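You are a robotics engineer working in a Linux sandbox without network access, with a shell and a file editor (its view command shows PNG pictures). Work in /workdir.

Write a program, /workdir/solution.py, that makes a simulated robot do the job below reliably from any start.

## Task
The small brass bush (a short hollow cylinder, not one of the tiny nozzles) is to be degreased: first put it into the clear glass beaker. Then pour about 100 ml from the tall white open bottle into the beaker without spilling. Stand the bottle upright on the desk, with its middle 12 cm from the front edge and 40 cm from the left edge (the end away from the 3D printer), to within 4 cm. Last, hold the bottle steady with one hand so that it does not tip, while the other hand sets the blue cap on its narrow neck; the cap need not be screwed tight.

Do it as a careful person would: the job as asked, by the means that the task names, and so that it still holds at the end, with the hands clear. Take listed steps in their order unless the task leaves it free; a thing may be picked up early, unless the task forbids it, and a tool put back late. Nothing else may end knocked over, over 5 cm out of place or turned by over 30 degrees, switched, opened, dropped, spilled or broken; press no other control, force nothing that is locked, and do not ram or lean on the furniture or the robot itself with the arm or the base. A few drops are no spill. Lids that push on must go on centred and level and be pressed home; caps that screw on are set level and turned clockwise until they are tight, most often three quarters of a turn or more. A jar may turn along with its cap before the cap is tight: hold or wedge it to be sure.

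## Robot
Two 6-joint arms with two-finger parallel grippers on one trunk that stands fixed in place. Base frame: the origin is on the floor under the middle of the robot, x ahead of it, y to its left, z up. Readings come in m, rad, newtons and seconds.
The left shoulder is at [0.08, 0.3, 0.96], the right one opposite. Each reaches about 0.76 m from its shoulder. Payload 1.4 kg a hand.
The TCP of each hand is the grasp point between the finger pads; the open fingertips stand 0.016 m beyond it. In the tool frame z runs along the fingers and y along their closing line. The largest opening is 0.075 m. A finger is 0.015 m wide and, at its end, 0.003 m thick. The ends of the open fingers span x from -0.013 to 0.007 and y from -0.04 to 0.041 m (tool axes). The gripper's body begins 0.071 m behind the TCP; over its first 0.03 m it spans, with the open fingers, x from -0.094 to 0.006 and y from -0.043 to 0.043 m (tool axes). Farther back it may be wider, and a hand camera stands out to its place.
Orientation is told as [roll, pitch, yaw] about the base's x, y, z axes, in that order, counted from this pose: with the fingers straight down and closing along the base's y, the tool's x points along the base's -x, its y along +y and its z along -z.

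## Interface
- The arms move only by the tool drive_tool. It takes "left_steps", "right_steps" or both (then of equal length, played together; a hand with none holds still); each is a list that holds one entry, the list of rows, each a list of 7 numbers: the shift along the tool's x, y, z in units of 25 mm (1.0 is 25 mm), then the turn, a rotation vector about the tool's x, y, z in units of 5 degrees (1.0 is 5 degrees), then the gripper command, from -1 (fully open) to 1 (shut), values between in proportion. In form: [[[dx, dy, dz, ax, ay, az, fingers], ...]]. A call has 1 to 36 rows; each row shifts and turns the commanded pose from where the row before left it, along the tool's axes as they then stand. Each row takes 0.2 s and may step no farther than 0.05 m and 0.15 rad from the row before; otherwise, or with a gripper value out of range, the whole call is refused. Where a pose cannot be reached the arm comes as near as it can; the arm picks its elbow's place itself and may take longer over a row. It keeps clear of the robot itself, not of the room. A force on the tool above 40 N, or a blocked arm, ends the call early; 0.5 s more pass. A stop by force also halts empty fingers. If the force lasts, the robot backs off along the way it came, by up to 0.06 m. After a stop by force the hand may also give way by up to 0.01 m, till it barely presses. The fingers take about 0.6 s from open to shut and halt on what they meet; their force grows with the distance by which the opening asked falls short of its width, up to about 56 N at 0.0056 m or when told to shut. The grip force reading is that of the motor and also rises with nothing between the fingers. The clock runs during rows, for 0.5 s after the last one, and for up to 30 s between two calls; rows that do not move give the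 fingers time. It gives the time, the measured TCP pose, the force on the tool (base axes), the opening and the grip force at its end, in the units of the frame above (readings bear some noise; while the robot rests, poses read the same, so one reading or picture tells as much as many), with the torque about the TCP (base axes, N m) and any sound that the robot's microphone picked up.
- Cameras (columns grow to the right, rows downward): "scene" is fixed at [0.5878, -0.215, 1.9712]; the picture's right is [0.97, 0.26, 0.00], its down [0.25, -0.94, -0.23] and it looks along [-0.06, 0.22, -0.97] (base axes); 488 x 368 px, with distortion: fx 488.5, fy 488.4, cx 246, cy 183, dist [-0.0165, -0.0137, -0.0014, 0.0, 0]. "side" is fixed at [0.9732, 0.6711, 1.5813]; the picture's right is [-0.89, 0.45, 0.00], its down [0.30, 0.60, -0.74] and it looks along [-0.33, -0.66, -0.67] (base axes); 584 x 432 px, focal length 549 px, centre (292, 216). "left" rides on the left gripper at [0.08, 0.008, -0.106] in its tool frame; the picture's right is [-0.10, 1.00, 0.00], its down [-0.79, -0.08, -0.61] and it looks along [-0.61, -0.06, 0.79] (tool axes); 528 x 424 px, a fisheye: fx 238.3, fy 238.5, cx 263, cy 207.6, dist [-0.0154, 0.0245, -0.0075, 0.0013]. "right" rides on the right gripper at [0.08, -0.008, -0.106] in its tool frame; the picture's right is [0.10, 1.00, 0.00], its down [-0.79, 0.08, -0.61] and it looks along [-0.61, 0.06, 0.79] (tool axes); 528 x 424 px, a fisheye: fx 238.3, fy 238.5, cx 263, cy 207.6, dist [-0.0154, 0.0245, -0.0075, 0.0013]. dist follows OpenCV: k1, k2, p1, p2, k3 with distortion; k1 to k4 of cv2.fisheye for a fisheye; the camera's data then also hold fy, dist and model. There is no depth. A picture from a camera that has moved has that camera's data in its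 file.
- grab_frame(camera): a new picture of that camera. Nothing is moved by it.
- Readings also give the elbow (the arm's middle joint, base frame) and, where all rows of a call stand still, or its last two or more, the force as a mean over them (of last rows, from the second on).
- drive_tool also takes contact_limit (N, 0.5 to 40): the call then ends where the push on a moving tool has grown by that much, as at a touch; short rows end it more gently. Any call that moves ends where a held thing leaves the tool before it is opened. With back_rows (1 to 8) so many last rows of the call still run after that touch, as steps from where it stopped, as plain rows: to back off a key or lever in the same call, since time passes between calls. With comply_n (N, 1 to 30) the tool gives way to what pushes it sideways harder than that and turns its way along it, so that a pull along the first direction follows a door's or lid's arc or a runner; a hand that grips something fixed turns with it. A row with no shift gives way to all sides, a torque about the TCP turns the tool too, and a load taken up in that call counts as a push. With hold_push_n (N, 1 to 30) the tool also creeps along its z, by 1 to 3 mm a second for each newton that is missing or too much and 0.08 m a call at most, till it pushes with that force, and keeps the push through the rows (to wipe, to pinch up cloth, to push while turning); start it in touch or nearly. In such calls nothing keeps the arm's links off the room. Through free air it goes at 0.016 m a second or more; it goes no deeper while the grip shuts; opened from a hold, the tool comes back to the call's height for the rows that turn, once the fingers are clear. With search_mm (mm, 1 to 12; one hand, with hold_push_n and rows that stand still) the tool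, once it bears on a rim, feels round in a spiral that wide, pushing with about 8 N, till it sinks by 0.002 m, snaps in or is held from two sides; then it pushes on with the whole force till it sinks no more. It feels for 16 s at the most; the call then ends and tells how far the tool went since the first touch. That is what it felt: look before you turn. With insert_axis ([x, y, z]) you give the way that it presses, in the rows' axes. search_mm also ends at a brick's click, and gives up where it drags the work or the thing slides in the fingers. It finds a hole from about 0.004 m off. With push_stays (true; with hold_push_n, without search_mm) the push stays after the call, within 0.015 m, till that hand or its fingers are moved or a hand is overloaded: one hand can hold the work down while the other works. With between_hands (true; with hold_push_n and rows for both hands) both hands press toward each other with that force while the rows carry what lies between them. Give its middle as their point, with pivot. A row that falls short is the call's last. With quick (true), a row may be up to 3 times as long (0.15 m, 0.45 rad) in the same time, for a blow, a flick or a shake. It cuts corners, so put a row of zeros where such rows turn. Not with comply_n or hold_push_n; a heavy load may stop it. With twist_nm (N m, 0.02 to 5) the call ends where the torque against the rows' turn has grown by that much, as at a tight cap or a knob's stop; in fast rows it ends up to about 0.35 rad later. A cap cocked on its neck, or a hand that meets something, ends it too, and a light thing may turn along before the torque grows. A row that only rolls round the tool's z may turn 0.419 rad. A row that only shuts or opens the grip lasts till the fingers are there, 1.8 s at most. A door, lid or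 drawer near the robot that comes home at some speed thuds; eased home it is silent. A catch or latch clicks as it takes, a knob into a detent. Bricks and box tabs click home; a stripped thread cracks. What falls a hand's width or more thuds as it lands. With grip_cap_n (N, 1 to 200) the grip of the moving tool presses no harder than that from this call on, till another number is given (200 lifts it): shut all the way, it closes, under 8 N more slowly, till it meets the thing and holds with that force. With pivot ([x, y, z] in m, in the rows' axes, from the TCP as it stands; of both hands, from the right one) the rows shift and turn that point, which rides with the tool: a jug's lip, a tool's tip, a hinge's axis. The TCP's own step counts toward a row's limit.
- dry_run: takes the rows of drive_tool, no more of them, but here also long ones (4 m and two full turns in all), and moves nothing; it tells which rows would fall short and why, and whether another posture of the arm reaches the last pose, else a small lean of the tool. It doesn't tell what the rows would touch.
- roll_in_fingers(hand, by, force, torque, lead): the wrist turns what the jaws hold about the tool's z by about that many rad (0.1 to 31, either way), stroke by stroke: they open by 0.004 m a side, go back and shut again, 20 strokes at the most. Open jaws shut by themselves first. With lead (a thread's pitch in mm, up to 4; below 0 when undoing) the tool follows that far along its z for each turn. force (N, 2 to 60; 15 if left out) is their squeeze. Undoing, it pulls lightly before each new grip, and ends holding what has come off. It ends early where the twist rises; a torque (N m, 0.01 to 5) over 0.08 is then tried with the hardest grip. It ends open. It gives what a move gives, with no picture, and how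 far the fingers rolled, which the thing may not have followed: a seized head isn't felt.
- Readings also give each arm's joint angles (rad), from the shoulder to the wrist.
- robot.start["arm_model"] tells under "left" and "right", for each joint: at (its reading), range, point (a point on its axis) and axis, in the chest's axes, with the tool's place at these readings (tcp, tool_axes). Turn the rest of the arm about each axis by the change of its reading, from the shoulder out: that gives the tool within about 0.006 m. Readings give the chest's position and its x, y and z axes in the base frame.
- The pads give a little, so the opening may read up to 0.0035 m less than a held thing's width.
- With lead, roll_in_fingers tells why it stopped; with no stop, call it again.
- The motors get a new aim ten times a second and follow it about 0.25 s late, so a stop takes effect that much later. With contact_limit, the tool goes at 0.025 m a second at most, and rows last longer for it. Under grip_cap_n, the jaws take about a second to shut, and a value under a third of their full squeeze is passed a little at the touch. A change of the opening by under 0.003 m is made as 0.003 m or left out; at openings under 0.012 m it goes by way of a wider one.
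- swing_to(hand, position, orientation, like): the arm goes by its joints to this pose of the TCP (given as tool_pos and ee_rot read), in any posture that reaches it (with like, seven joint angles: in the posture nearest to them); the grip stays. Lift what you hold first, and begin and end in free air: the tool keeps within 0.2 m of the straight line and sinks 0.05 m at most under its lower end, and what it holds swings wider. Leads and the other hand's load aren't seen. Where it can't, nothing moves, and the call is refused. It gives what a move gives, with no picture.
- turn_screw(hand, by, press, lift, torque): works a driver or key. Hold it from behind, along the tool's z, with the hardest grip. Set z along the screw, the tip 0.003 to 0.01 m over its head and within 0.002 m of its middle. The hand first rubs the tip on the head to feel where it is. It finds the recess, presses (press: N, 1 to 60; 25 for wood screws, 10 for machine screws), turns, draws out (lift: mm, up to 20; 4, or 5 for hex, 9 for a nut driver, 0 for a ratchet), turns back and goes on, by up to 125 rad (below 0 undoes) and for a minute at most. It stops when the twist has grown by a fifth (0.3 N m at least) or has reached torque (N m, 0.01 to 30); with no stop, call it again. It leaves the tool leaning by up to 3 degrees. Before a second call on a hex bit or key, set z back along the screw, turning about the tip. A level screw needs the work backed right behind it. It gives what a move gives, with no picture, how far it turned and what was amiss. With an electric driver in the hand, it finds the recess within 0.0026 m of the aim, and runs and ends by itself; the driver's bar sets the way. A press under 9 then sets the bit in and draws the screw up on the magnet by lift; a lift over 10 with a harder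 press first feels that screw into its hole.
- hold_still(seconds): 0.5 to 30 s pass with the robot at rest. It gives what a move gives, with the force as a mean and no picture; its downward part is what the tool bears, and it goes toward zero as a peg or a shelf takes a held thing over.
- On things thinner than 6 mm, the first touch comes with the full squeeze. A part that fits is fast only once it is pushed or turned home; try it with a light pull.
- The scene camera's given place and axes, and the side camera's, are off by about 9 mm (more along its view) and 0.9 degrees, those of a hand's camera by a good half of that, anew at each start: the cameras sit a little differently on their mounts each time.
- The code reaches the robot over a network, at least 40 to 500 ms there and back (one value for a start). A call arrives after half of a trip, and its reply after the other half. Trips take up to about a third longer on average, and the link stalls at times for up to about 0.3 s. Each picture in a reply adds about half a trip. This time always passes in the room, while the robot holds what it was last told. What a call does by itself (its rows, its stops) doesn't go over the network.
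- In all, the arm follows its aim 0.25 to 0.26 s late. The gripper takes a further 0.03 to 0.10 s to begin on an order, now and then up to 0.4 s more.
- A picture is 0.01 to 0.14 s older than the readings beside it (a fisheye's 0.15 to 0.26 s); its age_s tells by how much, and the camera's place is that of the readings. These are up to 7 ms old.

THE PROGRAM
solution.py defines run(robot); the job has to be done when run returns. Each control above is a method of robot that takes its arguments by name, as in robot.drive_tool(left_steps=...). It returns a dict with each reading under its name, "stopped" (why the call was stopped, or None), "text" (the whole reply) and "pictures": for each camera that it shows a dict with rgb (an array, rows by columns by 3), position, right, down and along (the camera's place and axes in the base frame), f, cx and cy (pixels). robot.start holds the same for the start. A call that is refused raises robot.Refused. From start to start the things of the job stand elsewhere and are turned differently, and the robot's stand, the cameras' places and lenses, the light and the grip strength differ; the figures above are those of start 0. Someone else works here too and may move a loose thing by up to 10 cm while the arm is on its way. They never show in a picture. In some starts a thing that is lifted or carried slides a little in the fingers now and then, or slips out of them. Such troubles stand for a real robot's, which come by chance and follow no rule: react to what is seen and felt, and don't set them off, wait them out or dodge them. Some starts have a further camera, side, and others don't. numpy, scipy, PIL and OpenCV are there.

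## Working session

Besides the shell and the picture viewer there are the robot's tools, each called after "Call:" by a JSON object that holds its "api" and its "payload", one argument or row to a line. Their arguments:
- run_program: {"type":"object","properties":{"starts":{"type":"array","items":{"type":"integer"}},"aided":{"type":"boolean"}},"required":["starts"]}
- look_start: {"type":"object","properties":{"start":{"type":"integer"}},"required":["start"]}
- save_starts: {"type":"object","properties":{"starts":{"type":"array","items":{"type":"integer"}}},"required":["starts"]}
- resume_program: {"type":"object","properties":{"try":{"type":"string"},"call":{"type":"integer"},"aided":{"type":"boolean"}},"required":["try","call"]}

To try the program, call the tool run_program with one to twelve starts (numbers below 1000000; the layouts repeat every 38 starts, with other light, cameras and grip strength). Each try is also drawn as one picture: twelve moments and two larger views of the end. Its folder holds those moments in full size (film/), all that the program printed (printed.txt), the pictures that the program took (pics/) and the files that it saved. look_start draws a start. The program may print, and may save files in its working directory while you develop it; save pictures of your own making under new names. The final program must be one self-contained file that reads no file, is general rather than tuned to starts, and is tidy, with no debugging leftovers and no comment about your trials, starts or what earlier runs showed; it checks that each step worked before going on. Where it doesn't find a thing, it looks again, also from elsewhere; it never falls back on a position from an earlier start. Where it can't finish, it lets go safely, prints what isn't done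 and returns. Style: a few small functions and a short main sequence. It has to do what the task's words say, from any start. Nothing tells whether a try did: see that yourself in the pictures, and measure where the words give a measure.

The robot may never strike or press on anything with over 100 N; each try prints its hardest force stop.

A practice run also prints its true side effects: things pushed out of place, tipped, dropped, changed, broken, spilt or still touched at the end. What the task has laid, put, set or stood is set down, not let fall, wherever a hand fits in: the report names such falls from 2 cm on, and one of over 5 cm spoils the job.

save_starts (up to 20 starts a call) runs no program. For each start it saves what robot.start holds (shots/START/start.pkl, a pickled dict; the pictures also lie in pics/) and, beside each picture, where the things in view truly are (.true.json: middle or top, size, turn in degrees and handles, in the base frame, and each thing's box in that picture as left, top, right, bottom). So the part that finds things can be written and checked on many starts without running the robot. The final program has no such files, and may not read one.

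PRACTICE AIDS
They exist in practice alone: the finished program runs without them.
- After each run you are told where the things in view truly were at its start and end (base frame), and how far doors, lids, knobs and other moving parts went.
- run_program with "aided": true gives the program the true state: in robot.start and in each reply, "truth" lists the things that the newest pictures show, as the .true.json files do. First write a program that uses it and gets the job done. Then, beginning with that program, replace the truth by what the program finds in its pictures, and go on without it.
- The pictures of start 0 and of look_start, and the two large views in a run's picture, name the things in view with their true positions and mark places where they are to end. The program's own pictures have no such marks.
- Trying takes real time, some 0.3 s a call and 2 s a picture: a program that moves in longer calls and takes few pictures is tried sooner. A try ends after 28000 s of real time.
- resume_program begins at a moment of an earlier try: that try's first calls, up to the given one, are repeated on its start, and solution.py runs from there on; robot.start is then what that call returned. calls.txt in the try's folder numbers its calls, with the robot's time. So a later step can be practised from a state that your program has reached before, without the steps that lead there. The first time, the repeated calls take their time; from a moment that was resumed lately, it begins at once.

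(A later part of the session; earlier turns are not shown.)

```bash
cd /workdir && cat dev/src/10_geom.py dev/src/20_see.py
```

```text
"""Degrease the brass bush: bush into the beaker, pour 100 ml, stand the bottle, set its cap on.

The hand cameras do all the finding. The same pictures calibrate the arms, whose readings are
some degrees off: the room's straight edges give a camera's bearing, the things give its place.
Poses are 4 x 4 matrices in the base frame; most helpers also take stacks of them.
"""
from contextlib import suppress
from copy import copy
from dataclasses import dataclass

import cv2
import numpy as np
from numpy import radians
from numpy.linalg import inv, norm
from scipy.optimize import least_squares
from scipy.spatial import cKDTree
from scipy.spatial.transform import Rotation

X, Y, Z = np.eye(3)
DESK_HEIGHT = 0.75
DESK_DEPTH = 0.60


class Trouble(Exception):
    """A step cannot be finished."""


class Slip(Trouble):
    """A held thing has left the fingers."""


# ---------------------------------------------------------------- poses

def shift(offset):
    offset = np.asarray(offset, float)
    pose = np.tile(np.eye(4), offset.shape[:-1] + (1, 1))
    pose[..., :3, 3] = offset
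    return pose


def turn(axis, angle=1.0):
    vector = np.asarray(axis, float) * np.asarray(angle, float)[..., None]
    pose = shift(0 * vector)
    pose[..., :3, :3] = Rotation.from_rotvec(vector.reshape(-1, 3)).as_matrix().reshape(vector.shape + (3,))
    return pose


def place(pose):
    return pose[..., :3, 3]


def rotation_vector(pose):
    return Rotation.from_matrix(pose[..., :3, :3].reshape(-1, 3, 3)).as_rotvec().reshape(place(pose).shape)


def carry(pose, points):
    return points @ pose[..., :3, :3].swapaxes(-1, -2) + place(pose)[..., None, :]


def unit(vectors):
    return vectors / (norm(vectors, axis=-1, keepdims=True) + 1e-12)


def pointing(yaw, tilt):
    """The hand's bearing with a level closing line and the fingers tilted forward from straight down."""
    return turn(Z, yaw) @ turn(Y, np.pi - np.asarray(tilt))


def line(start, end, step=0.02):
    """Poses along the straight way from start (left out) to end."""
    way, twist = place(end) - place(start), rotation_vector(inv(start) @ end)
    count = int(max(norm(way), 0.25 * norm(twist)) / step) + 1
    share = np.arange(1, count + 1) / count
    return shift(share[:, None] * way) @ start @ turn(twist, share)


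def grid(*axes):
    """All combinations of the given values, as one flat array for each axis."""
    return [a.ravel() for a in np.meshgrid(*axes, indexing='ij')]


# ---------------------------------------------------------------- kinematics

LINKS = np.array([0.264, 0.2522, 0.0739])
ELBOW_KINK = 0.2402
WRIST_TO_TCP = np.array([0.044, 0.0, 0.1666])
JOINT_LOW = np.array([-1.9, -1.5, ELBOW_KINK + 0.15, -1.5, -1.5, -2.0])
JOINT_HIGH = np.array([1.9, 2.0, 3.0, 1.5, 1.5, 2.0])


def skeleton(base, joints):
    """Shoulder, elbow, forearm's end and wrist, and the tool's pose."""
    azimuth, pitches = joints[..., 0], np.cumsum(joints[..., 1:4], -1)
    slopes = pitches - [0, ELBOW_KINK, 0]
    outward = np.stack([np.cos(azimuth), np.sin(azimuth), 0 * azimuth], -1)[..., None, :]
    links = (LINKS * np.sin(slopes))[..., None] * outward + (LINKS * np.cos(slopes))[..., None] * Z
    bones = base + np.cumsum(np.concatenate([0.02 * outward, links], -2), -2)
    tool = (shift(bones[..., 3, :]) @ turn(Z, azimuth) @ turn(Y, pitches[..., 2])
            @ turn(X, joints[..., 4]) @ turn(Z, joints[..., 5]) @ shift(WRIST_TO_TCP))
    return bones, tool


def solve_joints(base, tool, least_bend=0.0):
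    """Joint angles for a tool pose, or for the nearest one where it is too far."""
    wrist = place(tool @ shift(-WRIST_TO_TCP)) - base
    azimuth = np.arctan2(wrist[..., 1], wrist[..., 0])
    m = turn(Z, -azimuth) @ tool
    pitch = np.arctan2(m[..., 0, 2], m[..., 2, 2]) % (2 * np.pi)
    out = np.hypot(wrist[..., 0], wrist[..., 1]) - 0.02 - LINKS[2] * np.sin(pitch)
    up = wrist[..., 2] - LINKS[2] * np.cos(pitch)
    a, b = LINKS[:2]
    bend = np.arccos(np.clip((out ** 2 + up ** 2 - a * a - b * b) / (2 * a * b), -1, np.cos(least_bend)))
    shoulder = np.arctan2(out, up) - np.arctan2(b * np.sin(bend), a + b * np.cos(bend))
    elbow = bend + ELBOW_KINK
    return np.stack([azimuth, shoulder, elbow, pitch - shoulder - elbow,
                     -np.arcsin(np.clip(m[..., 1, 2], -1, 1)), np.arctan2(m[..., 1, 0], m[..., 1, 1])], -1)


# ---------------------------------------------------------------- shapes

@dataclass(eq=False)
class Thing:
    """A solid of revolution. Its own frame has the origin under its middle and z up its axis."""
    name: str
    profile: tuple        # (radius, height) from the foot to the top
    tint: tuple           # the mix of log red, green and blue in which it outshines the desk
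    contrast: float       # by about how much at the least

    @property
    def radius(self):
        return self.profile[0][0]

    @property
    def height(self):
        return self.profile[-1][1]


GREY = (1 / 3, 1 / 3, 1 / 3)
BUSH = Thing('brass bush', ((0.008, 0), (0.008, 0.016)), (1, 0, -1), 0.6)
BEAKER = Thing('beaker', ((0.035, 0), (0.035, 0.095)), GREY, 0.15)
BOTTLE = Thing('bottle', ((0.033, 0), (0.033, 0.110), (0.0135, 0.137), (0.0135, 0.155)), GREY, 0.8)
CAP = Thing('cap', ((0.017, 0), (0.017, 0.016)), (-1, 0, 1), 0.6)


def outline(thing, eye, detail=6):
    """Points round a thing's silhouette as seen from eye, both in its own frame."""
    radius, height = np.array(thing.profile, float).T
    away, above = norm(eye[..., :2], axis=-1, keepdims=True), eye[..., 2:]
    flare = np.diff(radius) / np.diff(height)
    grazing = np.arccos(np.clip((radius[1:] + flare * (above - height[1:])) / away, -1, 1))
    grazing = np.concatenate([np.pi * (above < 0), grazing, np.pi * (above > height[-1])], -1)
    knots = 2 * len(radius)
    blend = np.maximum(0, 1 - abs(np.arange((knots - 1) * detail + 1)[:, None] / detail - np.arange(knots)))
    blend = np.concatenate([blend, blend[-2::-1]])
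    angle = np.repeat(grazing, 2, -1)[..., 1:-1] @ blend.T
    angle[..., len(blend) // 2 + 1:] *= -1
    angle += np.arctan2(eye[..., 1:2], eye[..., :1])
    radius, height = blend @ np.repeat(radius, 2), blend @ np.repeat(height, 2)
    return np.stack([radius * np.cos(angle), radius * np.sin(angle), height + 0 * angle], -1)


# Cross-sections along the tool's z: (z, least x, most x, thickness). A finger's start at its pad.
FINGER = ((0.016, -0.011, 0.006, 0.003), (0.0, -0.022, 0.006, 0.009), (-0.02, -0.04, 0.006, 0.019),
          (-0.03, -0.06, 0.006, 0.025), (-0.042, -0.097, 0.006, 0.031), (-0.06, -0.097, 0.006, 0.031))
PALM = ((-0.06, -0.097, 0.008, 0.045), (-0.085, -0.097, 0.008, 0.045))
MOTOR = ((-0.085, -0.074, -0.014, 0.03), (-0.17, -0.074, -0.014, 0.03))
FINGERTIP = np.array([0.006, 0.0015, 0.016])


def hand_parts(opening):
    """The corners of each cross-section of the two fingers, the palm and the motor."""
    def sections(rows, inner, sign):
        return np.array([[(x, sign * y, z) for x, y in ((back, inner(t)), (front, inner(t)), (front, outer), (back, outer))]
                         for z, back, front, t in rows for outer in [max(inner(t), 0) + t]])
    return ([sections(FINGER, lambda t: opening / 2, sign) for sign in (1, -1)]
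            + [sections(rows, lambda t: -t, 1) for rows in (PALM, MOTOR)])


# ---------------------------------------------------------------- pictures

class View:
    """A picture from a hand's camera, with the joint readings that go with it."""

    def __init__(self, arm, picture, opening):
        self.arm, self.opening = arm, opening
        self.joints = solve_joints(arm.base, camera_pose(picture) @ inv(arm.mount))
        self.focal = np.array([picture['f'], picture['fy']])
        self.centre = np.array([picture['cx'], picture['cy']])
        angle = np.linspace(0, 1.3, 300)
        self.lens = angle, angle * np.polyval([*picture['dist'][::-1], 1], angle ** 2)
        self.rgb = cv2.GaussianBlur(picture['rgb'].astype(np.float32), (0, 0), 0.6)
        self.logs = np.log(self.rgb + 6)
        self.free = self.unhidden()
        self.lines = self.straight_edges()

    @property
    def camera(self):
        return arm_model(self.arm.base, self.joints, self.arm.errors)[1] @ mount_model(self.arm.mount, self.arm.errors)

    def pixels(self, points):
        """Where points of the camera's frame show."""
        off_axis = np.hypot(points[..., 0], points[..., 1]) + 1e-9
        bent = np.interp(np.arctan2(off_axis, points[..., 2]), *self.lens)
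        return points[..., :2] * (bent / off_axis)[..., None] * self.focal + self.centre

    def rays(self, pixels):
        flat = (pixels - self.centre) / self.focal
        angle = np.interp(norm(flat, axis=-1, keepdims=True), *self.lens[::-1])
        return np.concatenate([unit(flat) * np.sin(angle), np.cos(angle)], -1)

    def project(self, points):
        return self.pixels(carry(inv(self.camera), points))

    def unhidden(self):
        """1 where the picture shows the room, 0 on the own hand and outside the lens."""
        free = np.zeros(self.rgb.shape[:2], np.float32)
        cv2.circle(free, self.centre.astype(int).tolist(), int(1.08 * self.focal[0]), 1, -1)
        to_camera = inv(mount_model(self.arm.mount, self.arm.errors))
        for part in hand_parts(self.opening):
            for pair in zip(part, part[1:]):
                corners = np.concatenate(pair)
                points = (corners[:, None] + corners).reshape(-1, 3) / 2
                cv2.fillConvexPoly(free, cv2.convexHull(self.pixels(carry(to_camera, points)).astype(np.int32)), 0)
        return cv2.erode(free, np.ones((9, 9)), borderValue=0)

    def without(self, points, margin=3):
        """This view with what covers these points left out."""
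        view, cover = copy(self), np.zeros_like(self.free)
        cv2.fillConvexPoly(cover, cv2.convexHull(self.project(points).round().astype(np.int32)), 1)
        view.free = self.free * (1 - cv2.dilate(cover, np.ones((2 * margin + 1, 2 * margin + 1))))
        return view

    def straight_edges(self):
        """For each straight edge: the normal of its plane, the ray to its middle, its angular error."""
        grey = (16 * np.sqrt(self.rgb.mean(-1))).clip(0, 255).astype(np.uint8)
        ends = cv2.createLineSegmentDetector(cv2.LSD_REFINE_STD, 1.0, 0.6, 1.0).detect(grey)[0]
        ends = np.zeros((0, 2, 2)) if ends is None else ends.reshape(-1, 2, 2)
        length = norm(ends[:, 0] - ends[:, 1], axis=-1)
        keep = (length > 14) & (sample(self.free, ends).min(-1) > 0.5)
        rays = self.rays(ends[keep])
        return unit(np.cross(rays[:, 0], rays[:, 1])), unit(rays.sum(1)), 0.005 + 0.35 / length[keep]


def camera_pose(picture):
    axes = np.array([picture['right'], picture['down'], picture['along']]).T
    return shift(picture['position']) @ turn(Rotation.from_matrix(axes).as_rotvec())


def sample(image, pixels):
    flat = np.float32(pixels).reshape(-1, 2)
    sheet = np.resize(flat, (len(flat) // 1024 + 1, 1024, 2))
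    values = cv2.remap(image, sheet, None, cv2.INTER_LINEAR).reshape(-1, *image.shape[2:])
    return values[:len(flat)].reshape(pixels.shape[:-1] + image.shape[2:])


def pieces(pixels):
    """Middles, outward normals and lengths of the pieces of an outline in the picture."""
    step = np.diff(pixels, axis=-2)
    return pixels[..., 1:, :] - step / 2, unit(step[..., ::-1] * [-1, 1]), norm(step, axis=-1)


def silhouette(view, thing, pose, detail):
    to_camera = inv(view.camera) @ pose
    points = outline(thing, place(inv(to_camera)), detail)
    return points, *pieces(view.pixels(carry(to_camera, points)))


def match(views, thing, poses, width):
    """How well the thing stands out at each pose, from -1 to 1; hidden outline counts for nothing."""
    total, seen = 0, 0
    for view in views:
        _, middle, normal, length = silhouette(view, thing, poses, 4)
        weight = sample(view.free, middle) * length / length.sum(-1, keepdims=True)
        shade = cv2.GaussianBlur(view.logs @ np.float32(thing.tint), (0, 0), width / 3)
        step = sample(shade, middle - width * normal) - sample(shade, middle + width * normal)
        score = np.interp(step / thing.contrast, (-1, 1, 4, 8), (-1, 1, 1, 0))
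        if thing is BOTTLE:         # before the light wall, a faint edge of either sign has to do
            along = width * normal[..., ::-1] * [-1, 1]
            askew = sample(shade, middle - along) - sample(shade, middle + along)
            score = np.where(abs(step) < 0.5, 0.8 * (step ** 2 - askew ** 2) / (step ** 2 + askew ** 2 + 0.01), score)
        total = total + (weight * score).sum(-1)
        seen = seen + weight.sum(-1)
    return total / np.maximum(seen, 0.7 * np.sqrt(len(views)))


def search(views, thing, low, high, width=2.0, taken=()):
    """The best place on the desk between two corners and off the taken (spot, radius) pairs, and its match."""
    for step in (0.005, 0.0015):
        x, y = grid(*[np.arange(a, b + step, step) for a, b in zip(low, high)])
        feet = np.stack([x, y, np.full_like(x, DESK_HEIGHT)], -1)
        scores = np.concatenate([match(views, thing, shift(part), width)
                                 for part in np.array_split(feet, len(feet) // 4000 + 1)])
        for spot, radius in taken:
            scores[norm(feet - spot, axis=-1) < radius + thing.radius - 0.005] = -1
        best = feet[scores.argmax()]
        low, high = best[:2] - 0.006, best[:2] + 0.006
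    return best, scores.max()


def trace(view, thing, pose, span):
    """Looks across the expected outline for the real one.

    Gives outline points in the thing's frame, the planes through the lens that they
    are seen in, and the share of the outline that each stands for.
    """
    points, middle, normal, length = silhouette(view, thing, pose, 10)
    across = np.arange(-span - 1, span + 1.01, 0.25)
    comb = middle[:, None] + across[:, None] * normal[:, None]
    colour, shade = sample(view.rgb, comb), sample(view.logs, comb) @ thing.tint
    jump = norm(colour[:, :-8] - colour[:, 8:], axis=-1)
    rise = jump / 45 if thing is BOTTLE else (shade[:, :-8] - shade[:, 8:]) / thing.contrast
    strength = jump * np.clip(rise, 0, 1)
    peak = (strength * np.exp(-0.5 * (across[4:-4] / span) ** 2)).argmax(1)
    rows = np.arange(len(peak))
    near = np.maximum(strength - 0.7 * strength[rows, peak, None], 0) * (abs(np.arange(strength.shape[1]) - peak[:, None]) < 6)
    edge = middle + (near @ across[4:-4] / (near.sum(1) + 1e-9))[:, None] * normal
    along = normal[:, ::-1] * [-1, 1]
    askew = norm(sample(view.rgb, edge + 2 * along) - sample(view.rgb, edge - 2 * along), axis=-1) / (jump[rows, peak] + 1e-9)
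    good = (rise[rows, peak] > 0.3) & (askew < 0.7) & (sample(view.free, edge) > 0.5) & (length > 0.05)
    planes = unit(np.cross(view.rays(edge), view.rays(edge + along)))
    return ((points[1:] + points[:-1]) / 2)[good], planes[good], (length / length.sum())[good]


def soften(errors, scale=1.0):
    """Residuals whose squares grow only slowly for outliers."""
    return np.sign(errors) * scale * np.sqrt(np.log1p((errors / scale) ** 2))


def off_plane(points, planes):
    """How far points of the camera's frame lie from their planes, in about pixels."""
    return 240 * (unit(points) * planes).sum(-1)


def measure(views, thing, pose, slack, lean=1e-4, spans=(5, 3, 2)):
    """Fits a thing's pose to its outlines. Gives the pose, the traces and the share of outline that fits."""
    middle = shift(Z * thing.height / 2)
    lenses = [inv(view.camera) for view in views]
    prior = np.r_[np.broadcast_to(slack, 3), lean, lean, 0.25]       # the last is the blur's share in the size, in pixels

    def moved(change):
        return shift(change[:3]) @ pose @ middle @ turn([*change[3:5], 0]) @ inv(middle)

    def misses(change):
        return np.concatenate([off_plane(carry(lens @ moved(change), points), planes)
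                               for lens, (points, planes, _) in zip(lenses, traces)]) + change[5]

    change = np.zeros(6)
    for span in spans:
        traces = [trace(view, thing, moved(change), span) for view in views]
        shares = np.concatenate([share for _, _, share in traces])
        change = least_squares(lambda c: np.r_[soften(misses(c), span / 4) * 10 * np.sqrt(shares), c / prior],
                               change, x_scale=prior, method='lm').x
    return moved(change), traces, shares[abs(misses(change)) < 1].sum() / len(views)


def fingertips(view):
    """The fingertips that stand out against a light wall, as (point of the tool, ray) pairs."""
    found = []
    to_camera = inv(mount_model(view.arm.mount, view.arm.errors))
    for sign in (1, -1) if view.opening > 0.03 else (0,):
        tip = (FINGERTIP + Y * view.opening / 2) * [1, sign, 1]
        pixel, root = view.pixels(carry(to_camera, np.array([tip, tip + [0, sign * 0.004, -0.02]])))
        outward = unit(pixel - root)
        along, across = np.mgrid[-30:22:0.25, -24:24:0.25]
        window = pixel + along[..., None] * outward + across[..., None] * outward[::-1] * [-1, 1]
        grey = sample(view.rgb.mean(-1), window)
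        dark, light = np.percentile(grey[:40], 5), np.median(grey[-60:])
        _, labels, stats, _ = cv2.connectedComponentsWithStats(np.uint8(grey < (dark + light) / 2))
        if light < 1.6 * dark or len(stats) < 2:
            continue
        finger = labels == 1 + stats[1:, cv2.CC_STAT_AREA].argmax()
        end = finger & (along > along[finger].max() - 3)
        if along[end].max() < 20 and np.ptp(across[end]) < 10:
            found.append((tip, view.rays(window[end].mean(0) + outward)))
    return found


# ---------------------------------------------------------------- calibration

# An arm's errors: six joint offsets, the sag of three joints, the camera's turn and shift
# on its mount, the shoulder's shift.
USUAL_ERRORS = np.r_[radians([1.5, 3, 4, 4, 2.5, 4, 0.7, 1, 1, 0.5, 0.5, 0.5]), 0.003, 0.003, 0.007, 0.006, 0.006, 0.005]
LEVERS = np.array([[1, 0, 0], [0.7, 1, 0], [0.3, 0.4, 1]])


def joint_errors(joints, errors):
    sag = np.sin(np.cumsum(joints[..., 1:4], -1) - [0, ELBOW_KINK, 0]) @ LEVERS * errors[..., 6:9]
    return errors[..., :6] + sag @ np.eye(6)[1:4]


def mount_model(mount, errors):
    return mount @ shift(errors[..., 12:15]) @ turn(errors[..., 9:12])


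def arm_model(base, joints, errors):
    return skeleton(base + errors[..., None, 15:], joints + joint_errors(joints, errors))


def stack(groups, widths):
    """Joins the groups' arrays column by column, with a first column that tells each row's group."""
    columns = [np.concatenate([np.zeros((0, w)), *[np.reshape(g[i], (-1, w)) for g in groups]])
               for i, w in enumerate(widths)]
    return np.repeat(np.arange(len(groups)), [len(g[0]) for g in groups]).astype(int), *columns


def calibrate(arms, views, sightings, scales=(1,)):
    """Fits the arms' errors and the things' places to all that was seen.

    A sighting is (view, spot, trace); a spot is the foot of a thing, which is updated in place.
    """
    spots = list({id(spot): spot for _, spot, _ in sightings}.values())
    arm_of = [arms.index(view.arm) for view in views]
    bases = np.array([view.arm.base for view in views])[:, None]
    joints, mounts = np.array([view.joints for view in views]), np.array([view.arm.mount for view in views])
    line_view, normals, middles, spread = stack([view.lines for view in views], (3, 3, 1))
    which, points, planes, shares = stack([seen for _, _, seen in sightings], (3, 3, 1))
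    edge_view = np.array([views.index(view) for view, _, _ in sightings], int)[which]
    edge_spot = np.array([[id(s) for s in spots].index(id(spot)) for _, spot, _ in sightings], int)[which]
    tip_arm, tips, tip_rays = stack([([t for t, _ in arm.tips], [r for _, r in arm.tips]) for arm in arms], (3, 3))
    start = np.concatenate([arm.errors for arm in arms] + [spot[:2] for spot in spots])
    count = len(arms) * len(USUAL_ERRORS)
    as_read = place(skeleton(bases, joints)[1])

    def residuals(values, scale):
        errors, feet = values[:count].reshape(len(arms), -1), values[count:].reshape(-1, 2)
        tools = arm_model(bases, joints, errors[arm_of])[1]
        cameras = tools @ mount_model(mounts, errors[arm_of])
        axes = cameras[line_view, :3, :3]
        askew = np.einsum('nij,nj->ni', axes, normals) / np.sqrt(1.05 - np.einsum('nij,nj->ni', axes, middles) ** 2)
        askew = np.take_along_axis(askew, abs(askew).argmin(1)[:, None], 1) / spread
        in_room = points + np.c_[feet, np.full(len(feet), DESK_HEIGHT)][edge_spot]
        missed = off_plane(carry(inv(cameras)[edge_view], in_room[:, None])[:, 0], planes)
        lenses = inv(mount_model(np.array([arm.mount for arm in arms]), errors))
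        return np.r_[0.5 * scale * np.tanh(askew[:, 0] / scale),
                     soften(missed, scale ** 2) * 5 * np.sqrt(shares[:, 0]),
                     soften(800 * (unit(carry(lenses[tip_arm], tips[:, None])[:, 0]) - tip_rays), 3 * scale).ravel(),
                     (place(tools) - as_read).ravel() / (0.008 * np.sqrt(len(views))),
                     (errors / USUAL_ERRORS).ravel(), (values - start)[count:] / 0.1]

    values = start
    for scale in scales:
        values = least_squares(residuals, values, args=(1.5 * scale,), x_scale=0.01, method='lm', ftol=1e-4).x
    for arm, errors in zip(arms, values[:count].reshape(len(arms), -1)):
        arm.errors = errors
    for spot, foot in zip(spots, values[count:].reshape(-1, 2)):
        spot[:2] = foot
```

```bash
cd /workdir && cat dev/src/25_arm.py dev/src/28_plan.py
```

```text
# ---------------------------------------------------------------- arms

FULL_OPENING = 0.075


@dataclass
class Hand:
    """How wide a hand is open, what it holds, and that thing's pose in the tool's frame."""
    opening: float = FULL_OPENING
    load: Thing = None
    hold: np.ndarray = None


class Arm:
    """One arm. Joint angles are as read; poses are true ones, by the calibration so far."""

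    def __init__(self, robot, name):
        self.robot, self.name = robot, name
        self.side = 1 if name == 'left' else -1
        self.base = np.array([0.06, 0.3 * self.side, 0.96])
        self.errors, self.tips = np.zeros(len(USUAL_ERRORS)), []
        self.note(robot.start)
        self.mount = inv(skeleton(self.base, self.joints)[1]) @ camera_pose(robot.start['pictures'][name])
        self.aim, self.grip = self.joints, -1.0
        self.load, self.hold = None, None       # the held thing and its pose in the tool's frame

    def note(self, reply):
        bearing = Rotation.from_euler('xyz', reply[f'{self.name}_ee_rot']).as_rotvec()
        self.joints = solve_joints(self.base, shift(reply[f'{self.name}_tool_pos']) @ turn(bearing) @ turn(Y, np.pi))
        self.opening, self.time = reply[f'{self.name}_grip_width'], reply['time']

    @property
    def pose(self):
        return arm_model(self.base, self.joints, self.errors)[1]

    @property
    def hand(self):
        return Hand(self.opening, self.load, self.hold)

    @property
    def holds(self):
        """Whether the fingers are still as far apart as the load is wide."""
        return self.load is not None and self.opening > 1.6 * self.load.radius - 0.003

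    def azimuth(self, spot):
        return np.arctan2(spot[1] - self.base[1], spot[0] - self.base[0])

    def joints_for(self, poses):
        joints = solve_joints(self.base + self.errors[15:], poses)
        return joints - joint_errors(joints, self.errors)

    def room(self, poses):
        """About how far each pose is within reach."""
        joints = self.joints_for(poses)
        stretch = np.cos((solve_joints(self.base + self.errors[15:], poses)[..., 2] - ELBOW_KINK) / 2)
        slack = np.delete(np.minimum(joints - JOINT_LOW, JOINT_HIGH - joints), 2, -1).min(-1)
        return np.where(stretch < 0.998, np.minimum(0.1 * slack, 0.003 + 0.998 - stretch), -1)

    def paced(self, way, speed):
        """One set of joint angles for each row along a way, which starts and ends gently."""
        way = np.concatenate([np.linspace(a, b, 8) for a, b in zip(way, way[1:])])
        tools, steps = skeleton(self.base, way)[1], abs(np.diff(way, axis=0))
        moves = inv(tools[:-1]) @ tools[1:]
        effort = np.max([steps.max(1) / 0.1, steps[:, 2] / (0.15 * np.maximum(way[1:, 2] - ELBOW_KINK, 0.2)),
                         norm(place(moves), axis=1) / 0.035, norm(rotation_vector(moves), axis=1) / 0.12], 0)
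        effort = np.r_[0, np.cumsum(effort / speed + 1e-9)]
        index = np.arange(int(effort[-1]) + 1)
        if len(index) > 2:
            index = np.arange(len(index) + 2)
        pace = np.minimum(np.minimum(index + 1, len(index) - index), 3)
        return np.stack([np.interp(np.cumsum(pace) / pace.sum() * effort[-1], effort, q) for q in way.T], -1)

    def drive(self, aims, **options):
        """Commands these joint angles, one set a row. Tells whether all rows ran."""
        for first in range(0, len(aims), 36):
            tools = skeleton(self.base, np.vstack([self.aim, aims[first:first + 36]]))[1]
            moves = inv(tools[:-1]) @ tools[1:]
            rows = np.c_[place(moves) / 0.025, rotation_vector(moves) / radians(5), np.full(len(moves), self.grip)]
            reply = self.robot.drive_tool(**{f'{self.name}_steps': [rows.tolist()]}, **options)
            self.note(reply)
            halted = reply['stopped'] or norm(place(tools[-1] - skeleton(self.base, self.joints)[1])) > 0.045
            self.aim = self.joints if halted else aims[first:first + 36][-1]
            if self.load is not None and not self.holds:
                lost, self.load = self.load, None
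                raise Slip(f'the {lost.name} does not stay in the fingers')
            if halted:
                return False
        return True

    def follow(self, way, speed=1.0, **options):
        """Goes through these joint angles. The command leads them by what the soft joints have trailed."""
        commanded, reached = skeleton(self.base, np.array([self.aim, self.joints]))[1]
        lead = shift(place(commanded - reached).clip(-0.022, 0.022))
        twist = turn(rotation_vector(inv(reached) @ commanded).clip(-0.05, 0.05))
        aims = solve_joints(self.base, lead @ skeleton(self.base, np.reshape(way, (-1, 6)))[1] @ twist, least_bend=0.14)
        return self.drive(self.paced(np.vstack([self.aim, aims]), speed), **options)

    def reach(self, poses, speed):
        """Goes through these poses, and on to the last if it is stopped on the way."""
        way = self.joints_for(poses).reshape(-1, 6)
        for _ in range(3):
            if self.follow(way, speed):
                return
            way = way[min(abs(way - self.joints).max(1).argmin() + 1, len(way) - 1):]
        raise Trouble(f'the {self.name} arm is blocked')

    def settle(self, pose, within=0.002, tries=5):
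        """Corrects the command until the hand is at the pose."""
        for _ in range(tries):
            if norm(place(self.pose - pose)) < within and norm(rotation_vector(inv(pose) @ self.pose)) < 10 * within:
                break
            self.follow(self.joints_for(pose))

    def glide(self, pose, stride=1.0, speed=0.5):
        """Goes straight to the pose, aiming anew after each stride. Tells whether nothing stopped it."""
        return all(self.follow(self.joints_for(line(self.pose, goal)), speed) for goal in line(self.pose, pose, stride))

    def rise(self):
        """Goes straight up out of the things on the desk, as far as the arm reaches."""
        poses = shift(np.outer(np.arange(0.02, DESK_HEIGHT + 0.2 - place(self.pose)[2], 0.02), Z)) @ self.pose
        poses = poses[np.cumprod(self.room(poses) > 0).astype(bool)]
        if len(poses):
            self.follow(self.joints_for(poses), 0.7)

    def rest(self, rows=1, **options):
        return self.drive(np.tile(self.aim, (rows, 1)), **options)

    def press(self, force, search_mm):
        """Presses straight down, feeling round for the way in."""
        reply = self.robot.drive_tool(**{f'{self.name}_steps': [[[0] * 6 + [self.grip]] * 5]}, hold_push_n=force,
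                                      search_mm=search_mm, insert_axis=(-self.pose[2, :3]).tolist())
        DBG('  press', reply['text'][:330].replace('\n', ' | '))
        self.note(reply)
        self.aim = self.joints

    def open(self, width=FULL_OPENING):
        self.grip = max(1 - 2 * width / FULL_OPENING, -1.0)
        self.load = None
        self.rest(2)

    def squeeze(self, force):
        self.grip = 1.0
        self.rest(5, grip_cap_n=force)

    def look(self, rows=1):
        if rows:
            self.rest(rows)
        return View(self, self.robot.grab_frame(camera=self.name)['pictures'][self.name], self.opening)


# ---------------------------------------------------------------- clearance

def box(low, high):
    """A block: its middle, its half sizes, and a radius that is added round its plan."""
    return [*np.add(low, high) / 2, *np.subtract(high, low) / 2, 0]


def post(x, y, radius, height, foot=0.0):
    return [x, y, foot + height / 2, 0, 0, height / 2, radius]


TRUNK = box((-0.4, -0.45, 0), (0.17, 0.45, 0.94))
# The workplace, from the desk's front left corner.
FURNISHINGS = np.array([
    box((0.05, 0.09, -0.7), (0.7, 1, 0.17)),         # next desk
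    box((0.68, -2, -0.7), (1, 1, 2)),                # wall
    box((0.47, -2, 0.41), (1, 1, 2)),                # bins on the wall
    box((0, -2, 0), (0.7, -0.76, 0.7)),              # printer
    box((0.2, -0.72, 0), (0.32, -0.61, 0.25)),       # test tower and spray bottle
    post(0.412, -0.553, 0.085, 0.075),               # bowl
    post(0.061, -0.585, 0.055, 0.005),               # note pad
    post(0.268, -0.452, 0.045, 0.015)])              # nozzle packet


def block_distance(points, block):
    x, y, up = np.moveaxis(abs(points - np.float32(block[:3])) - np.float32(block[3:6]), -1, 0)
    flat = np.hypot(x.clip(0), y.clip(0)) + np.maximum(x, y).clip(None, 0) - np.float32(block[6])
    return np.hypot(flat.clip(0), up.clip(0)) + np.maximum(flat, up).clip(None, 0)


def between(a, b, spacing):
    """Evenly spread blends of two arrays of points, ends included."""
    return np.linspace(a, b, int(norm(a - b, axis=-1).max() / spacing) + 2)


def hand_points(opening, spacing=0.035):
    """Points on the hand, in the tool's frame."""
    points = []
    for part in hand_parts(opening):
        for a, b in zip(part, part[1:]):
            sheet = between(a, b, spacing)
            sheet = between(sheet[..., [0, 3], :], sheet[..., [1, 2], :], 0.025)
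            points.append(between(sheet[..., 0, :], sheet[..., 1, :], 0.032).reshape(-1, 3))
    return np.unique(np.concatenate(points).round(5), axis=0)


def thing_points(thing):
    rings = np.concatenate([between(np.array(a), np.array(b), 0.03)[:-1] for a, b in zip(thing.profile, thing.profile[1:])]
                           + [[thing.profile[-1]]])
    return carry(turn(Z, np.arange(12) * np.pi / 6), rings[:, :1] * X + rings[:, 1:] * Z).reshape(-1, 3)


def arm_balls(arm, joints, hand):
    """Balls that cover the arm from its elbow on, and its load: middles, radii, and which may touch the desk."""
    bones, tool = arm_model(arm.base, joints, arm.errors)
    unturned = arm_model(arm.base, joints * [1, 1, 1, 1, 0, 0], arm.errors)[1]
    links = np.concatenate([np.linspace(bones[..., 1, :], bones[..., 2, :], 6, axis=-2), bones[..., 3:, :],
                            carry(unturned, np.array([[-0.105, 0, -0.175]]))], -2)
    camera = place(arm.mount) + np.outer([0.005, -0.025, -0.055], X) - 0.005 * Z
    own = hand_points(hand.opening)
    held = np.zeros((0, 3)) if hand.load is None else carry(hand.hold, thing_points(hand.load))
    middles = np.concatenate([links, carry(tool, np.concatenate([camera, own, held]))], -2)
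    counts = [links.shape[-2], len(camera), len(own), len(held)]
    low = np.r_[np.zeros(sum(counts[:2]), bool), own[:, 2] > -0.025, np.ones(len(held), bool)]
    return np.float32(middles), np.repeat([0.04, 0.013, 0, 0], counts), low


class Space:
    """What one arm has to keep clear of: the desk, some blocks and the other arm."""

    def __init__(self, arm, blocks, other):
        self.arm, self.blocks = arm, blocks
        middles, radii, _ = other
        self.trees = {radius: cKDTree(middles[..., radii == radius, :].reshape(-1, 3)) for radius in set(radii)}

    def gaps(self, joints, hand, landing=False):
        """The least gap at each set of joint angles. In landing, fingertips and load may near the desk."""
        middles, radii, low = arm_balls(self.arm, joints, hand)
        gaps = middles[..., 2] - DESK_HEIGHT + landing * (0.006 + 0.02 * low)
        for block in self.blocks:
            gaps = np.minimum(gaps, block_distance(middles, block))
        for radius, tree in self.trees.items():
            gaps = np.minimum(gaps, tree.query(middles, distance_upper_bound=0.09 + radius)[0] - radius - 0.004)
        return (gaps - radii).min(-1)

    def margins(self, ways, hand):
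        """For each row of poses, the least gap or spare reach; 0.025 and more count as plenty."""
        margins = np.minimum(self.arm.room(ways).min(-1), 0.025)
        for part in np.array_split(np.flatnonzero(margins > 0), len(ways) // 100 + 1):
            if len(part):
                gaps = self.gaps(self.arm.joints_for(ways[part]), hand, landing=True)
                margins[part] = np.minimum(margins[part], gaps.min(-1))
        return margins

    def route(self, goal, hand):
        """Joint angles of a short way to the goal with clearance, by two random via points; or None."""
        arm, chance = self.arm, np.random.default_rng(0)
        ends = np.array([arm.joints, arm.joints_for(goal)])
        end_poses = arm_model(arm.base, ends, arm.errors)[1]
        end_gaps = self.gaps(ends, hand)
        offsets, spread = np.zeros((1, 2, 5)), np.array([0.08, 0.08, 0.08, 0.3, 0.2])
        for attempt in range(7):
            vias = shift(offsets[..., :3] + place(end_poses)) @ turn(Z, offsets[..., 3]) @ shift(-place(end_poses)) @ end_poses
            vias = solve_joints(arm.base, skeleton(arm.base, arm.joints_for(vias @ turn(Y, offsets[..., 4])))[1], least_bend=0.5)
            vias = vias.clip(JOINT_LOW, JOINT_HIGH)
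            if not attempt:
                vias = ends[None]
            knots = np.stack(np.broadcast_arrays(ends[0], vias[:, 0], vias[:, 1], ends[1]), 1)
            ways = np.concatenate([np.linspace(knots[:, i], knots[:, i + 1], n, axis=1) for i, n in enumerate((8, 18, 8))], 1)
            track = place(arm_model(arm.base, ways, arm.errors)[1])
            wanted = (end_gaps + 0.4 * norm(track[:, :, None] - place(end_poses), axis=-1)).min(-1).clip(None, 0.03)
            lack = (wanted - self.gaps(ways, hand)).max(1).clip(0.002)
            length = (norm(np.diff(track, axis=1), axis=-1) + 0.1 * abs(np.diff(ways, axis=1)).max(-1)).sum(1)
            best = np.argmin(length + 40 * lack)
            if lack[best] < 0.004 and attempt != 1:
                break
            guess = offsets[best] if attempt else np.array([-0.02, 0, 0.06, 0, 0])
            offsets = np.r_[offsets[best, None], guess + spread * 0.8 ** attempt * chance.normal(size=(50, 2, 5))]
        return knots[best, 1:] if lack[best] < 0.02 else None
```

```bash
cd /workdir && cat dev/src/30_scene.py dev/src/40_steps.py
```

```text
# ---------------------------------------------------------------- the desk

WORK_AREA = np.array([[0.15, -0.36], [0.9, 0.36]])


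def on_desk(point):
    return np.array([point[0], point[1], DESK_HEIGHT])


def edge_contrast(views, axis, level, span, outward):
    """How clearly the dark desk ends along each of the lines at which coordinate axis has a level."""
    points = np.zeros((len(level), 40, 3)) + DESK_HEIGHT * Z
    points[..., axis], points[..., 1 - axis] = level[:, None], np.linspace(*span, 40)
    total, seen = 0, 0
    for view in views:
        inner, outer = (view.project(points + side * outward * np.eye(3)[axis]) for side in (-0.006, 0.006))
        above = (level - place(view.camera)[axis]) * outward > 0
        weight = sample(view.free, inner) * sample(view.free, outer) * above[:, None]
        shade = view.logs.mean(-1)
        total = total + (weight * np.clip(sample(shade, outer) - sample(shade, inner), -0.5, 0.5)).sum(-1)
        seen = seen + weight.sum(-1)
    return 2 * total / (seen + 20)


def find_corner(views):
    """The desk's front left corner."""
    fronts = np.arange(0.05, 0.6, 0.002)
    depthwise = (edge_contrast(views, 0, fronts, (-0.15, 0.2), -1)
                 + edge_contrast(views, 0, fronts + DESK_DEPTH, (-0.05, 0.2), 1))
    front = fronts[depthwise.argmax()]
    lefts = np.arange(0.1, 0.55, 0.002)
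    sideways = edge_contrast(views, 1, lefts, (front + 0.05, front + DESK_DEPTH - 0.05), 1)
    if min(depthwise.max(), sideways.max()) < 0.3:
        return None
    return np.array([front, lefts[(sideways > 0.2).argmax()] + 0.006, DESK_HEIGHT])


class Scene:
    """Where the things stand, and the views that tell so."""

    def __init__(self, arms):
        self.arms, self.views, self.sightings = arms, [], []
        self.spots, self.corner = {}, None

    def refit(self, scales=(1,)):
        calibrate(self.arms, self.views, self.sightings, scales)

    def sight(self, view, thing, spot, slack=0.004):
        """Enters the thing's outline in this view as evidence, if it shows well at that spot."""
        pose, (seen,), share = measure([view], thing, shift(spot), slack)
        if share > 0.4:
            self.sightings.append((view, spot, seen))
        return place(pose) if share > 0.4 else None

    def first_fit(self):
        """Calibrates from scratch by the two things that a single picture shows for sure."""
        self.sightings = []
        self.refit((8, 4, 2, 1))
        for thing in (CAP, BOTTLE):
            finds = []
            for view in self.views:
                foot, score = search([view], thing, *WORK_AREA, width=3.5)
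                pose, (seen,), share = measure([view], thing, shift(foot), 0.02, spans=(8, 5, 3, 2))
                if score > 0.5 and share > 0.5:
                    finds.append((view, place(pose), seen))
            if finds:
                spot = on_desk(np.median([foot for _, foot, _ in finds], axis=0))
                self.sightings += [(view, spot, seen) for view, foot, seen in finds if norm(foot - spot) < 0.07]
        self.refit((4, 2, 1))

    def study(self):
        """Finds the desk and the things in all views so far. Tells whether none is missing."""
        self.first_fit()
        self.corner = find_corner(self.views)
        if self.corner is None:
            return False
        self.spots, self.sightings = {}, []
        for thing in (BOTTLE, CAP, BUSH, BEAKER):
            spot, score = search(self.views, thing, *self.desk_area(), taken=self.taken(thing))
            DBG(thing.name, round(score, 2), end=' ')
            if score > 0.35:
                self.spots[thing] = spot
                for view in self.views:
                    self.sight(view, thing, spot)
        self.refit()
        return len(self.spots) == 4

    def desk_area(self):
        return self.corner[:2] + [0, -0.66], self.corner[:2] + [DESK_DEPTH, 0]

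    def taken(self, but):
        return [(spot, thing.radius) for thing, spot in self.spots.items() if thing is not but]

    def space(self, arm, skip=(), more=(), other=None):
        """What the arm must keep clear of. other may give the other arm's joints and hand as they will be."""
        if self.corner is None:
            blocks = [box((0.15, -1, 0), (1, 1, 0.9))]
        else:
            blocks = [*FURNISHINGS + np.r_[self.corner, np.zeros(4)]]
        for thing, spot in self.spots.items():
            if thing not in skip:
                blocks += [post(*spot[:2], radius, height, spot[2]) for radius, height in thing.profile[1::2]]
        partner = self.partner(arm)
        return Space(arm, [TRUNK, *blocks, *more], arm_balls(partner, *other or (partner.joints, partner.hand)))

    def partner(self, arm):
        return self.arms[1 - self.arms.index(arm)]

    def travel(self, arm, pose, speed=1.0):
        """Takes the hand to the pose by a clear way."""
        for _ in range(3):
            route = self.space(arm).route(pose, arm.hand)
            if route is None:
                break
            if all(arm.follow(joints, speed) for joints in route if abs(joints - arm.joints).max() > 0.03):
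                return arm.settle(pose, 0.004, 3)
        raise Trouble(f'the {arm.name} arm finds no clear way')

    def park(self, arm):
        self.travel(arm, posture(arm, *PARKED))

    def find(self, view, thing, foot, lead=None):
        """The thing's foot near the given one, and its trace; or None.

        With lead, a place farther off is taken instead if its match is better by that much.
        """
        if thing is BEAKER and BOTTLE in self.spots:
            view = view.without(self.spots[BOTTLE] + thing_points(BOTTLE))
        eye = on_desk(place(view.camera))
        width = np.clip(0.9 / norm(foot - place(view.camera)), 2, 6)
        near, score = search([view], thing, foot[:2] - 0.012, foot[:2] + 0.012, width)
        if lead and score + lead < 1 and sample(view.free, view.project(foot + thing_points(thing))).mean() > 0.3:
            other, rival = search([view], thing, foot[:2] - 0.13, foot[:2] + 0.13, width, [*self.taken(thing), (eye, 0.04)])
            if rival > score + 0.1: DBG('    find', thing.name, round(score, 2), round(rival, 2), (other - foot).round(3))
            if rival > max(score + lead, 0.55):
                near, score = other, rival
        pose, (seen,), share = measure([view], thing, shift(near), 0.005, spans=(8, 5, 3, 2))
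        self.last = round(score, 2), round(share, 2); DBG(end='')
        if score > 0.35 and share > 0.42:
            return place(pose), seen
        return None

    def watch(self, arm, target):
        """Takes a picture and learns from it. Tells whether it shows the target."""
        view, shown = arm.look(), []
        for thing, spot in self.spots.items():
            found = self.find(view, thing, spot, 0.2 if thing is target else 0.45)
            if thing is target: DBG('    watch', thing.name, *self.last, found and (1e3 * (found[0] - spot)).round(1))
            if found:
                if norm(found[0] - spot) > 0.02:
                    DBG('  MOVED', thing.name, (found[0] - spot).round(3))
                    self.spots[thing] = on_desk(found[0])
                self.sightings.append((view, self.spots[thing], found[1]))
                shown.append(thing)
        self.views.append(view)
        self.refit()
        return target in shown

    def glance(self, arm, thing, foot):
        """The foot of a thing close by, as seen from where the hand is now; None if it is not there."""
        found = self.find(arm.look(), thing, foot)
        DBG('    glance', thing.name, *self.last, found and (1e3 * (found[0] - foot)).round(1))
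        if found and norm(found[0] - foot) < 0.012:
            return found[0]
        return None

    def seek(self, thing):
        """Looks all over the desk for a thing that is not where it was."""
        self.spots.pop(thing, None)
        free = [arm for arm in self.arms if arm.load is not BOTTLE]
        for arm in free:
            arm.rise()
            self.park(arm)
        for lookouts in LOOKOUTS:
            for arm in free:
                views = []
                for lookout in lookouts:
                    with suppress(Trouble):
                        self.travel(arm, posture(arm, *lookout))
                        views.append(arm.look())
                self.park(arm)
                spot, score = search(views, thing, *self.desk_area(), taken=self.taken(thing)) if views else (None, 0)
                DBG('  seek', thing.name, arm.name, score, spot)
                if score > 0.5:
                    self.spots[thing] = spot
                    return
        raise Trouble(f'the {thing.name} is not found')


# ---------------------------------------------------------------- survey

# Poses of the left hand, mirrored for the right one: x, y, z, and yaw and tilt in degrees.
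PARKED = (0.27, 0.33, 1.03, 0, 12)
LOOKOUTS = (((0.28, 0.17, 1.0, -18, 10), (0.42, 0.02, 1.0, -12, 20), (0.52, 0.12, 1.0, -62, 30)),
            ((0.4, 0.2, 1.0, -35, 20), (0.54, 0.1, 0.99, -5, 38), (0.42, -0.03, 0.98, -35, 30)))


def posture(arm, x, y, z, yaw, tilt):
    return shift([x, y * arm.side, z]) @ pointing(radians(yaw) * arm.side, radians(tilt))


def sight_fingertips(scene, arm):
    """Holds the fingers up against the wall, open and shut, to learn how the camera sits."""
    for across in (0.08, 0.02, 0.14):
        arm.follow(arm.joints_for(posture(arm, 0.48, across * arm.side, 0.99, -5, 50)))
        for width in (0, FULL_OPENING):
            arm.open(width)
            view = arm.look()
            arm.tips += fingertips(view)
        scene.views.append(view)
        if len(arm.tips) >= 3:
            break


def survey(scene):
    """Looks over the desk with both hands, from more places if need be, until all things are found."""
    for arm in scene.arms:
        arm.glide(posture(arm, *PARKED), speed=1.0)
    for lookouts in LOOKOUTS:
        for arm in scene.arms:
            for lookout in lookouts:
                arm.follow(arm.joints_for(posture(arm, *lookout)))
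                scene.views.append(arm.look())
            if not arm.tips:
                sight_fingertips(scene, arm)
            arm.follow(arm.joints_for(posture(arm, *PARKED)))
        if scene.study():
            return
    raise Trouble('not all things are found')


# ---------------------------------------------------------------- picking up

PAD = np.array([-0.003, 0.0, 0.009])       # where the fingertips bear on a small thing


def risk(margins):
    return np.where(margins > 0, np.exp(-margins.clip(0) / 0.005), np.inf)


def pinches(arm, thing, spot, opening, tilts, rolls):
    """Ways down to a fingertip grasp of a small thing, from its foot; and what speaks against each."""
    yaw, tilt, roll, high, back = grid(radians(np.arange(-80, 81, 10)), radians(tilts), radians(rolls),
                                       (0.004, 0.007, 0.009, 0.011), (0, 0.03))
    bearing = pointing(yaw + arm.azimuth(spot), tilt) @ turn(Z, roll)
    held, apart = (carry(bearing, FINGERTIP - PAD + np.outer([half, -half - 0.003], Y))[..., 2]
                   for half in (thing.radius - 0.0015, opening / 2 + 0.0015))
    height = high - held.max(-1)
    grasps = shift(height[:, None] * Z) @ bearing @ shift(-PAD)
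    away = 0.055 * Z + back[:, None] * unit(arm.base - spot)
    ways = shift(away[:, None] * [[1], [0.35], [0]]) @ grasps[:, None]
    faults = np.exp((high - 0.014) / 0.003) + 0.5 * roll ** 2 + 0.01 * (abs(yaw) + abs(tilt - 0.5))
    keep = height + apart.min(-1) > 0
    return ways[keep], faults[keep]


def hover(scene, thing, plan):
    """Brings a hand to the start of a way that plan() gives, and makes sure that the thing is still there."""
    for _ in range(5):
        spot = scene.spots[thing].copy()
        arm, opening, way = plan()
        if arm.load is None and abs(arm.opening - opening) > 0.004:
            arm.open(opening)
        scene.travel(arm, shift(spot) @ way[0])
        if not scene.watch(arm, thing):
            scene.seek(thing)
        elif norm(scene.spots[thing] - spot) > 0.015:
            scene.park(arm)
        else:
            return arm, way
    raise Trouble(f'the {thing.name} is not found where it was')


def close_in(scene, thing, plan):
    """Takes a hand along the way that plan() gives, by sight. Gives the arm, the way and the thing's foot."""
    for _ in range(4):
        arm, way = hover(scene, thing, plan)
        foot = scene.spots[thing]
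        arm.settle(shift(foot) @ way[0])
        for pose in way[1:]:
            foot = scene.glance(arm, thing, foot)
            if foot is None or not arm.glide(shift(foot) @ pose, 0.015):
                break
            arm.settle(shift(foot) @ pose, 0.0015, 4)
            DBG('  at', (1e3 * (place(arm.pose) - place(shift(foot) @ pose))).round(1))
        else:
            return arm, shift(foot) @ way, foot
        arm.glide(shift(scene.spots[thing]) @ way[0])
    raise Trouble(f'the {thing.name} cannot be reached')


def pick_up(scene, thing, plan, force):
    """Grasps and lifts the thing. Gives the arm that holds it."""
    for _ in range(4):
        arm, way, foot = close_in(scene, thing, plan)
        opening = arm.opening
        arm.squeeze(force)
        arm.load, arm.hold = thing, inv(arm.pose) @ shift(foot)
        DBG('  grasped', arm.opening)
        with suppress(Slip):
            if arm.holds:
                arm.glide(shift(0.04 * Z) @ arm.pose if thing is BOTTLE else way[0])
                del scene.spots[thing]
                return arm
        DBG('  MISSED')
        arm.open(opening)
        arm.glide(way[0])
    raise Trouble(f'the {thing.name} does not stay in the fingers')


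# ---------------------------------------------------------------- the bush

def plan_bush(scene):
    spot, options = scene.spots[BUSH], []
    for arm in scene.arms:
        for opening, rolls in ((0.04, (0,)), (0.03, (-30, -20, 20, 30))):
            ways, faults = pinches(arm, BUSH, spot, opening, (0, 15, 30, 40, 45, 49, 52, 54, 56, 58, 60, 62), rolls)
            margins = scene.space(arm, [BUSH]).margins(shift(spot) @ ways, Hand(opening))
            faults = faults + risk(margins)
            options.append((faults.min(), arm, opening, ways[faults.argmin()]))
            if faults.min() < 0.2:
                break
    fault, *choice = min(options, key=lambda option: option[0])
    DBG('  plan_bush', round(fault, 2), choice[0].name, choice[1], 'yaw,tilt,roll', np.degrees(Rotation.from_matrix(choice[2][-1][:3, :3]).as_euler('ZYZ') * [1, -1, 1] + [0, np.pi, 0]).round(), 'z', place(choice[2][-1])[2].round(4))
    if fault == np.inf:
        raise Trouble('the bush is out of reach')
    return choice


def plan_drop(scene, arm):
    """The way down into the beaker, from its foot, that takes the held bush deepest."""
    spot = scene.spots[BEAKER]
    yaw, tilt, ahead = grid(radians(np.arange(-60, 61, 15)), radians(np.arange(0, 95, 5)), np.arange(-0.012, 0.017, 0.004))
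    heading = yaw + arm.azimuth(spot)
    poses = turn(Z, heading) @ shift(ahead[:, None] * X) @ pointing(0, tilt) @ shift(-PAD)
    points = carry(poses, hand_points(0.022, 0.003))
    depth = np.where(norm(points[..., :2], axis=-1) > BEAKER.radius - 0.006, points[..., 2], 1).min(-1)
    ways = np.stack([shift(Z * (BEAKER.height + 0.03)) @ poses, shift(np.outer(BEAKER.height - depth, Z)) @ poses], 1)
    faults = risk(scene.space(arm, [BEAKER]).margins(shift(spot) @ ways, arm.hand)) - 20 * depth + 0.01 * abs(yaw)
    i = faults.argmin(); DBG('  plan_drop', faults[i].round(2), np.degrees([yaw[i], tilt[i]]), ahead[i].round(3), 'depth', depth[i].round(3))
    if faults.min() == np.inf:
        raise Trouble('the beaker is out of reach')
    return arm, arm.opening, ways[faults.argmin()]


def bush_inside(view, foot):
    """Whether a patch of brass shows on the floor of the beaker."""
    x, y = grid(*[np.linspace(-1, 1, 60) * BEAKER.radius] * 2)
    pixels = view.project(foot + np.c_[x, y, np.full(len(x), 0.012)][np.hypot(x, y) < BEAKER.radius - 0.004])
    shade = sample(view.logs, pixels) @ BUSH.tint
    brass = (shade > np.median(shade) + BUSH.contrast / 2) * sample(view.free, pixels)
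    DBG('  bush_inside', brass.mean().round(3))
    return brass.mean() > 0.02


def drop_bush(scene):
    for _ in range(4):
        with suppress(Slip):
            arm = pick_up(scene, BUSH, lambda: plan_bush(scene), 20)
            arm, way, foot = close_in(scene, BEAKER, lambda: plan_drop(scene, arm))
            arm.open(0.022)
            arm.glide(way[0], 0.015)
        if bush_inside(arm.look(), scene.spots[BEAKER]):
            return scene.park(arm)
        scene.seek(BUSH)
    raise Trouble('the bush is not in the beaker')
```

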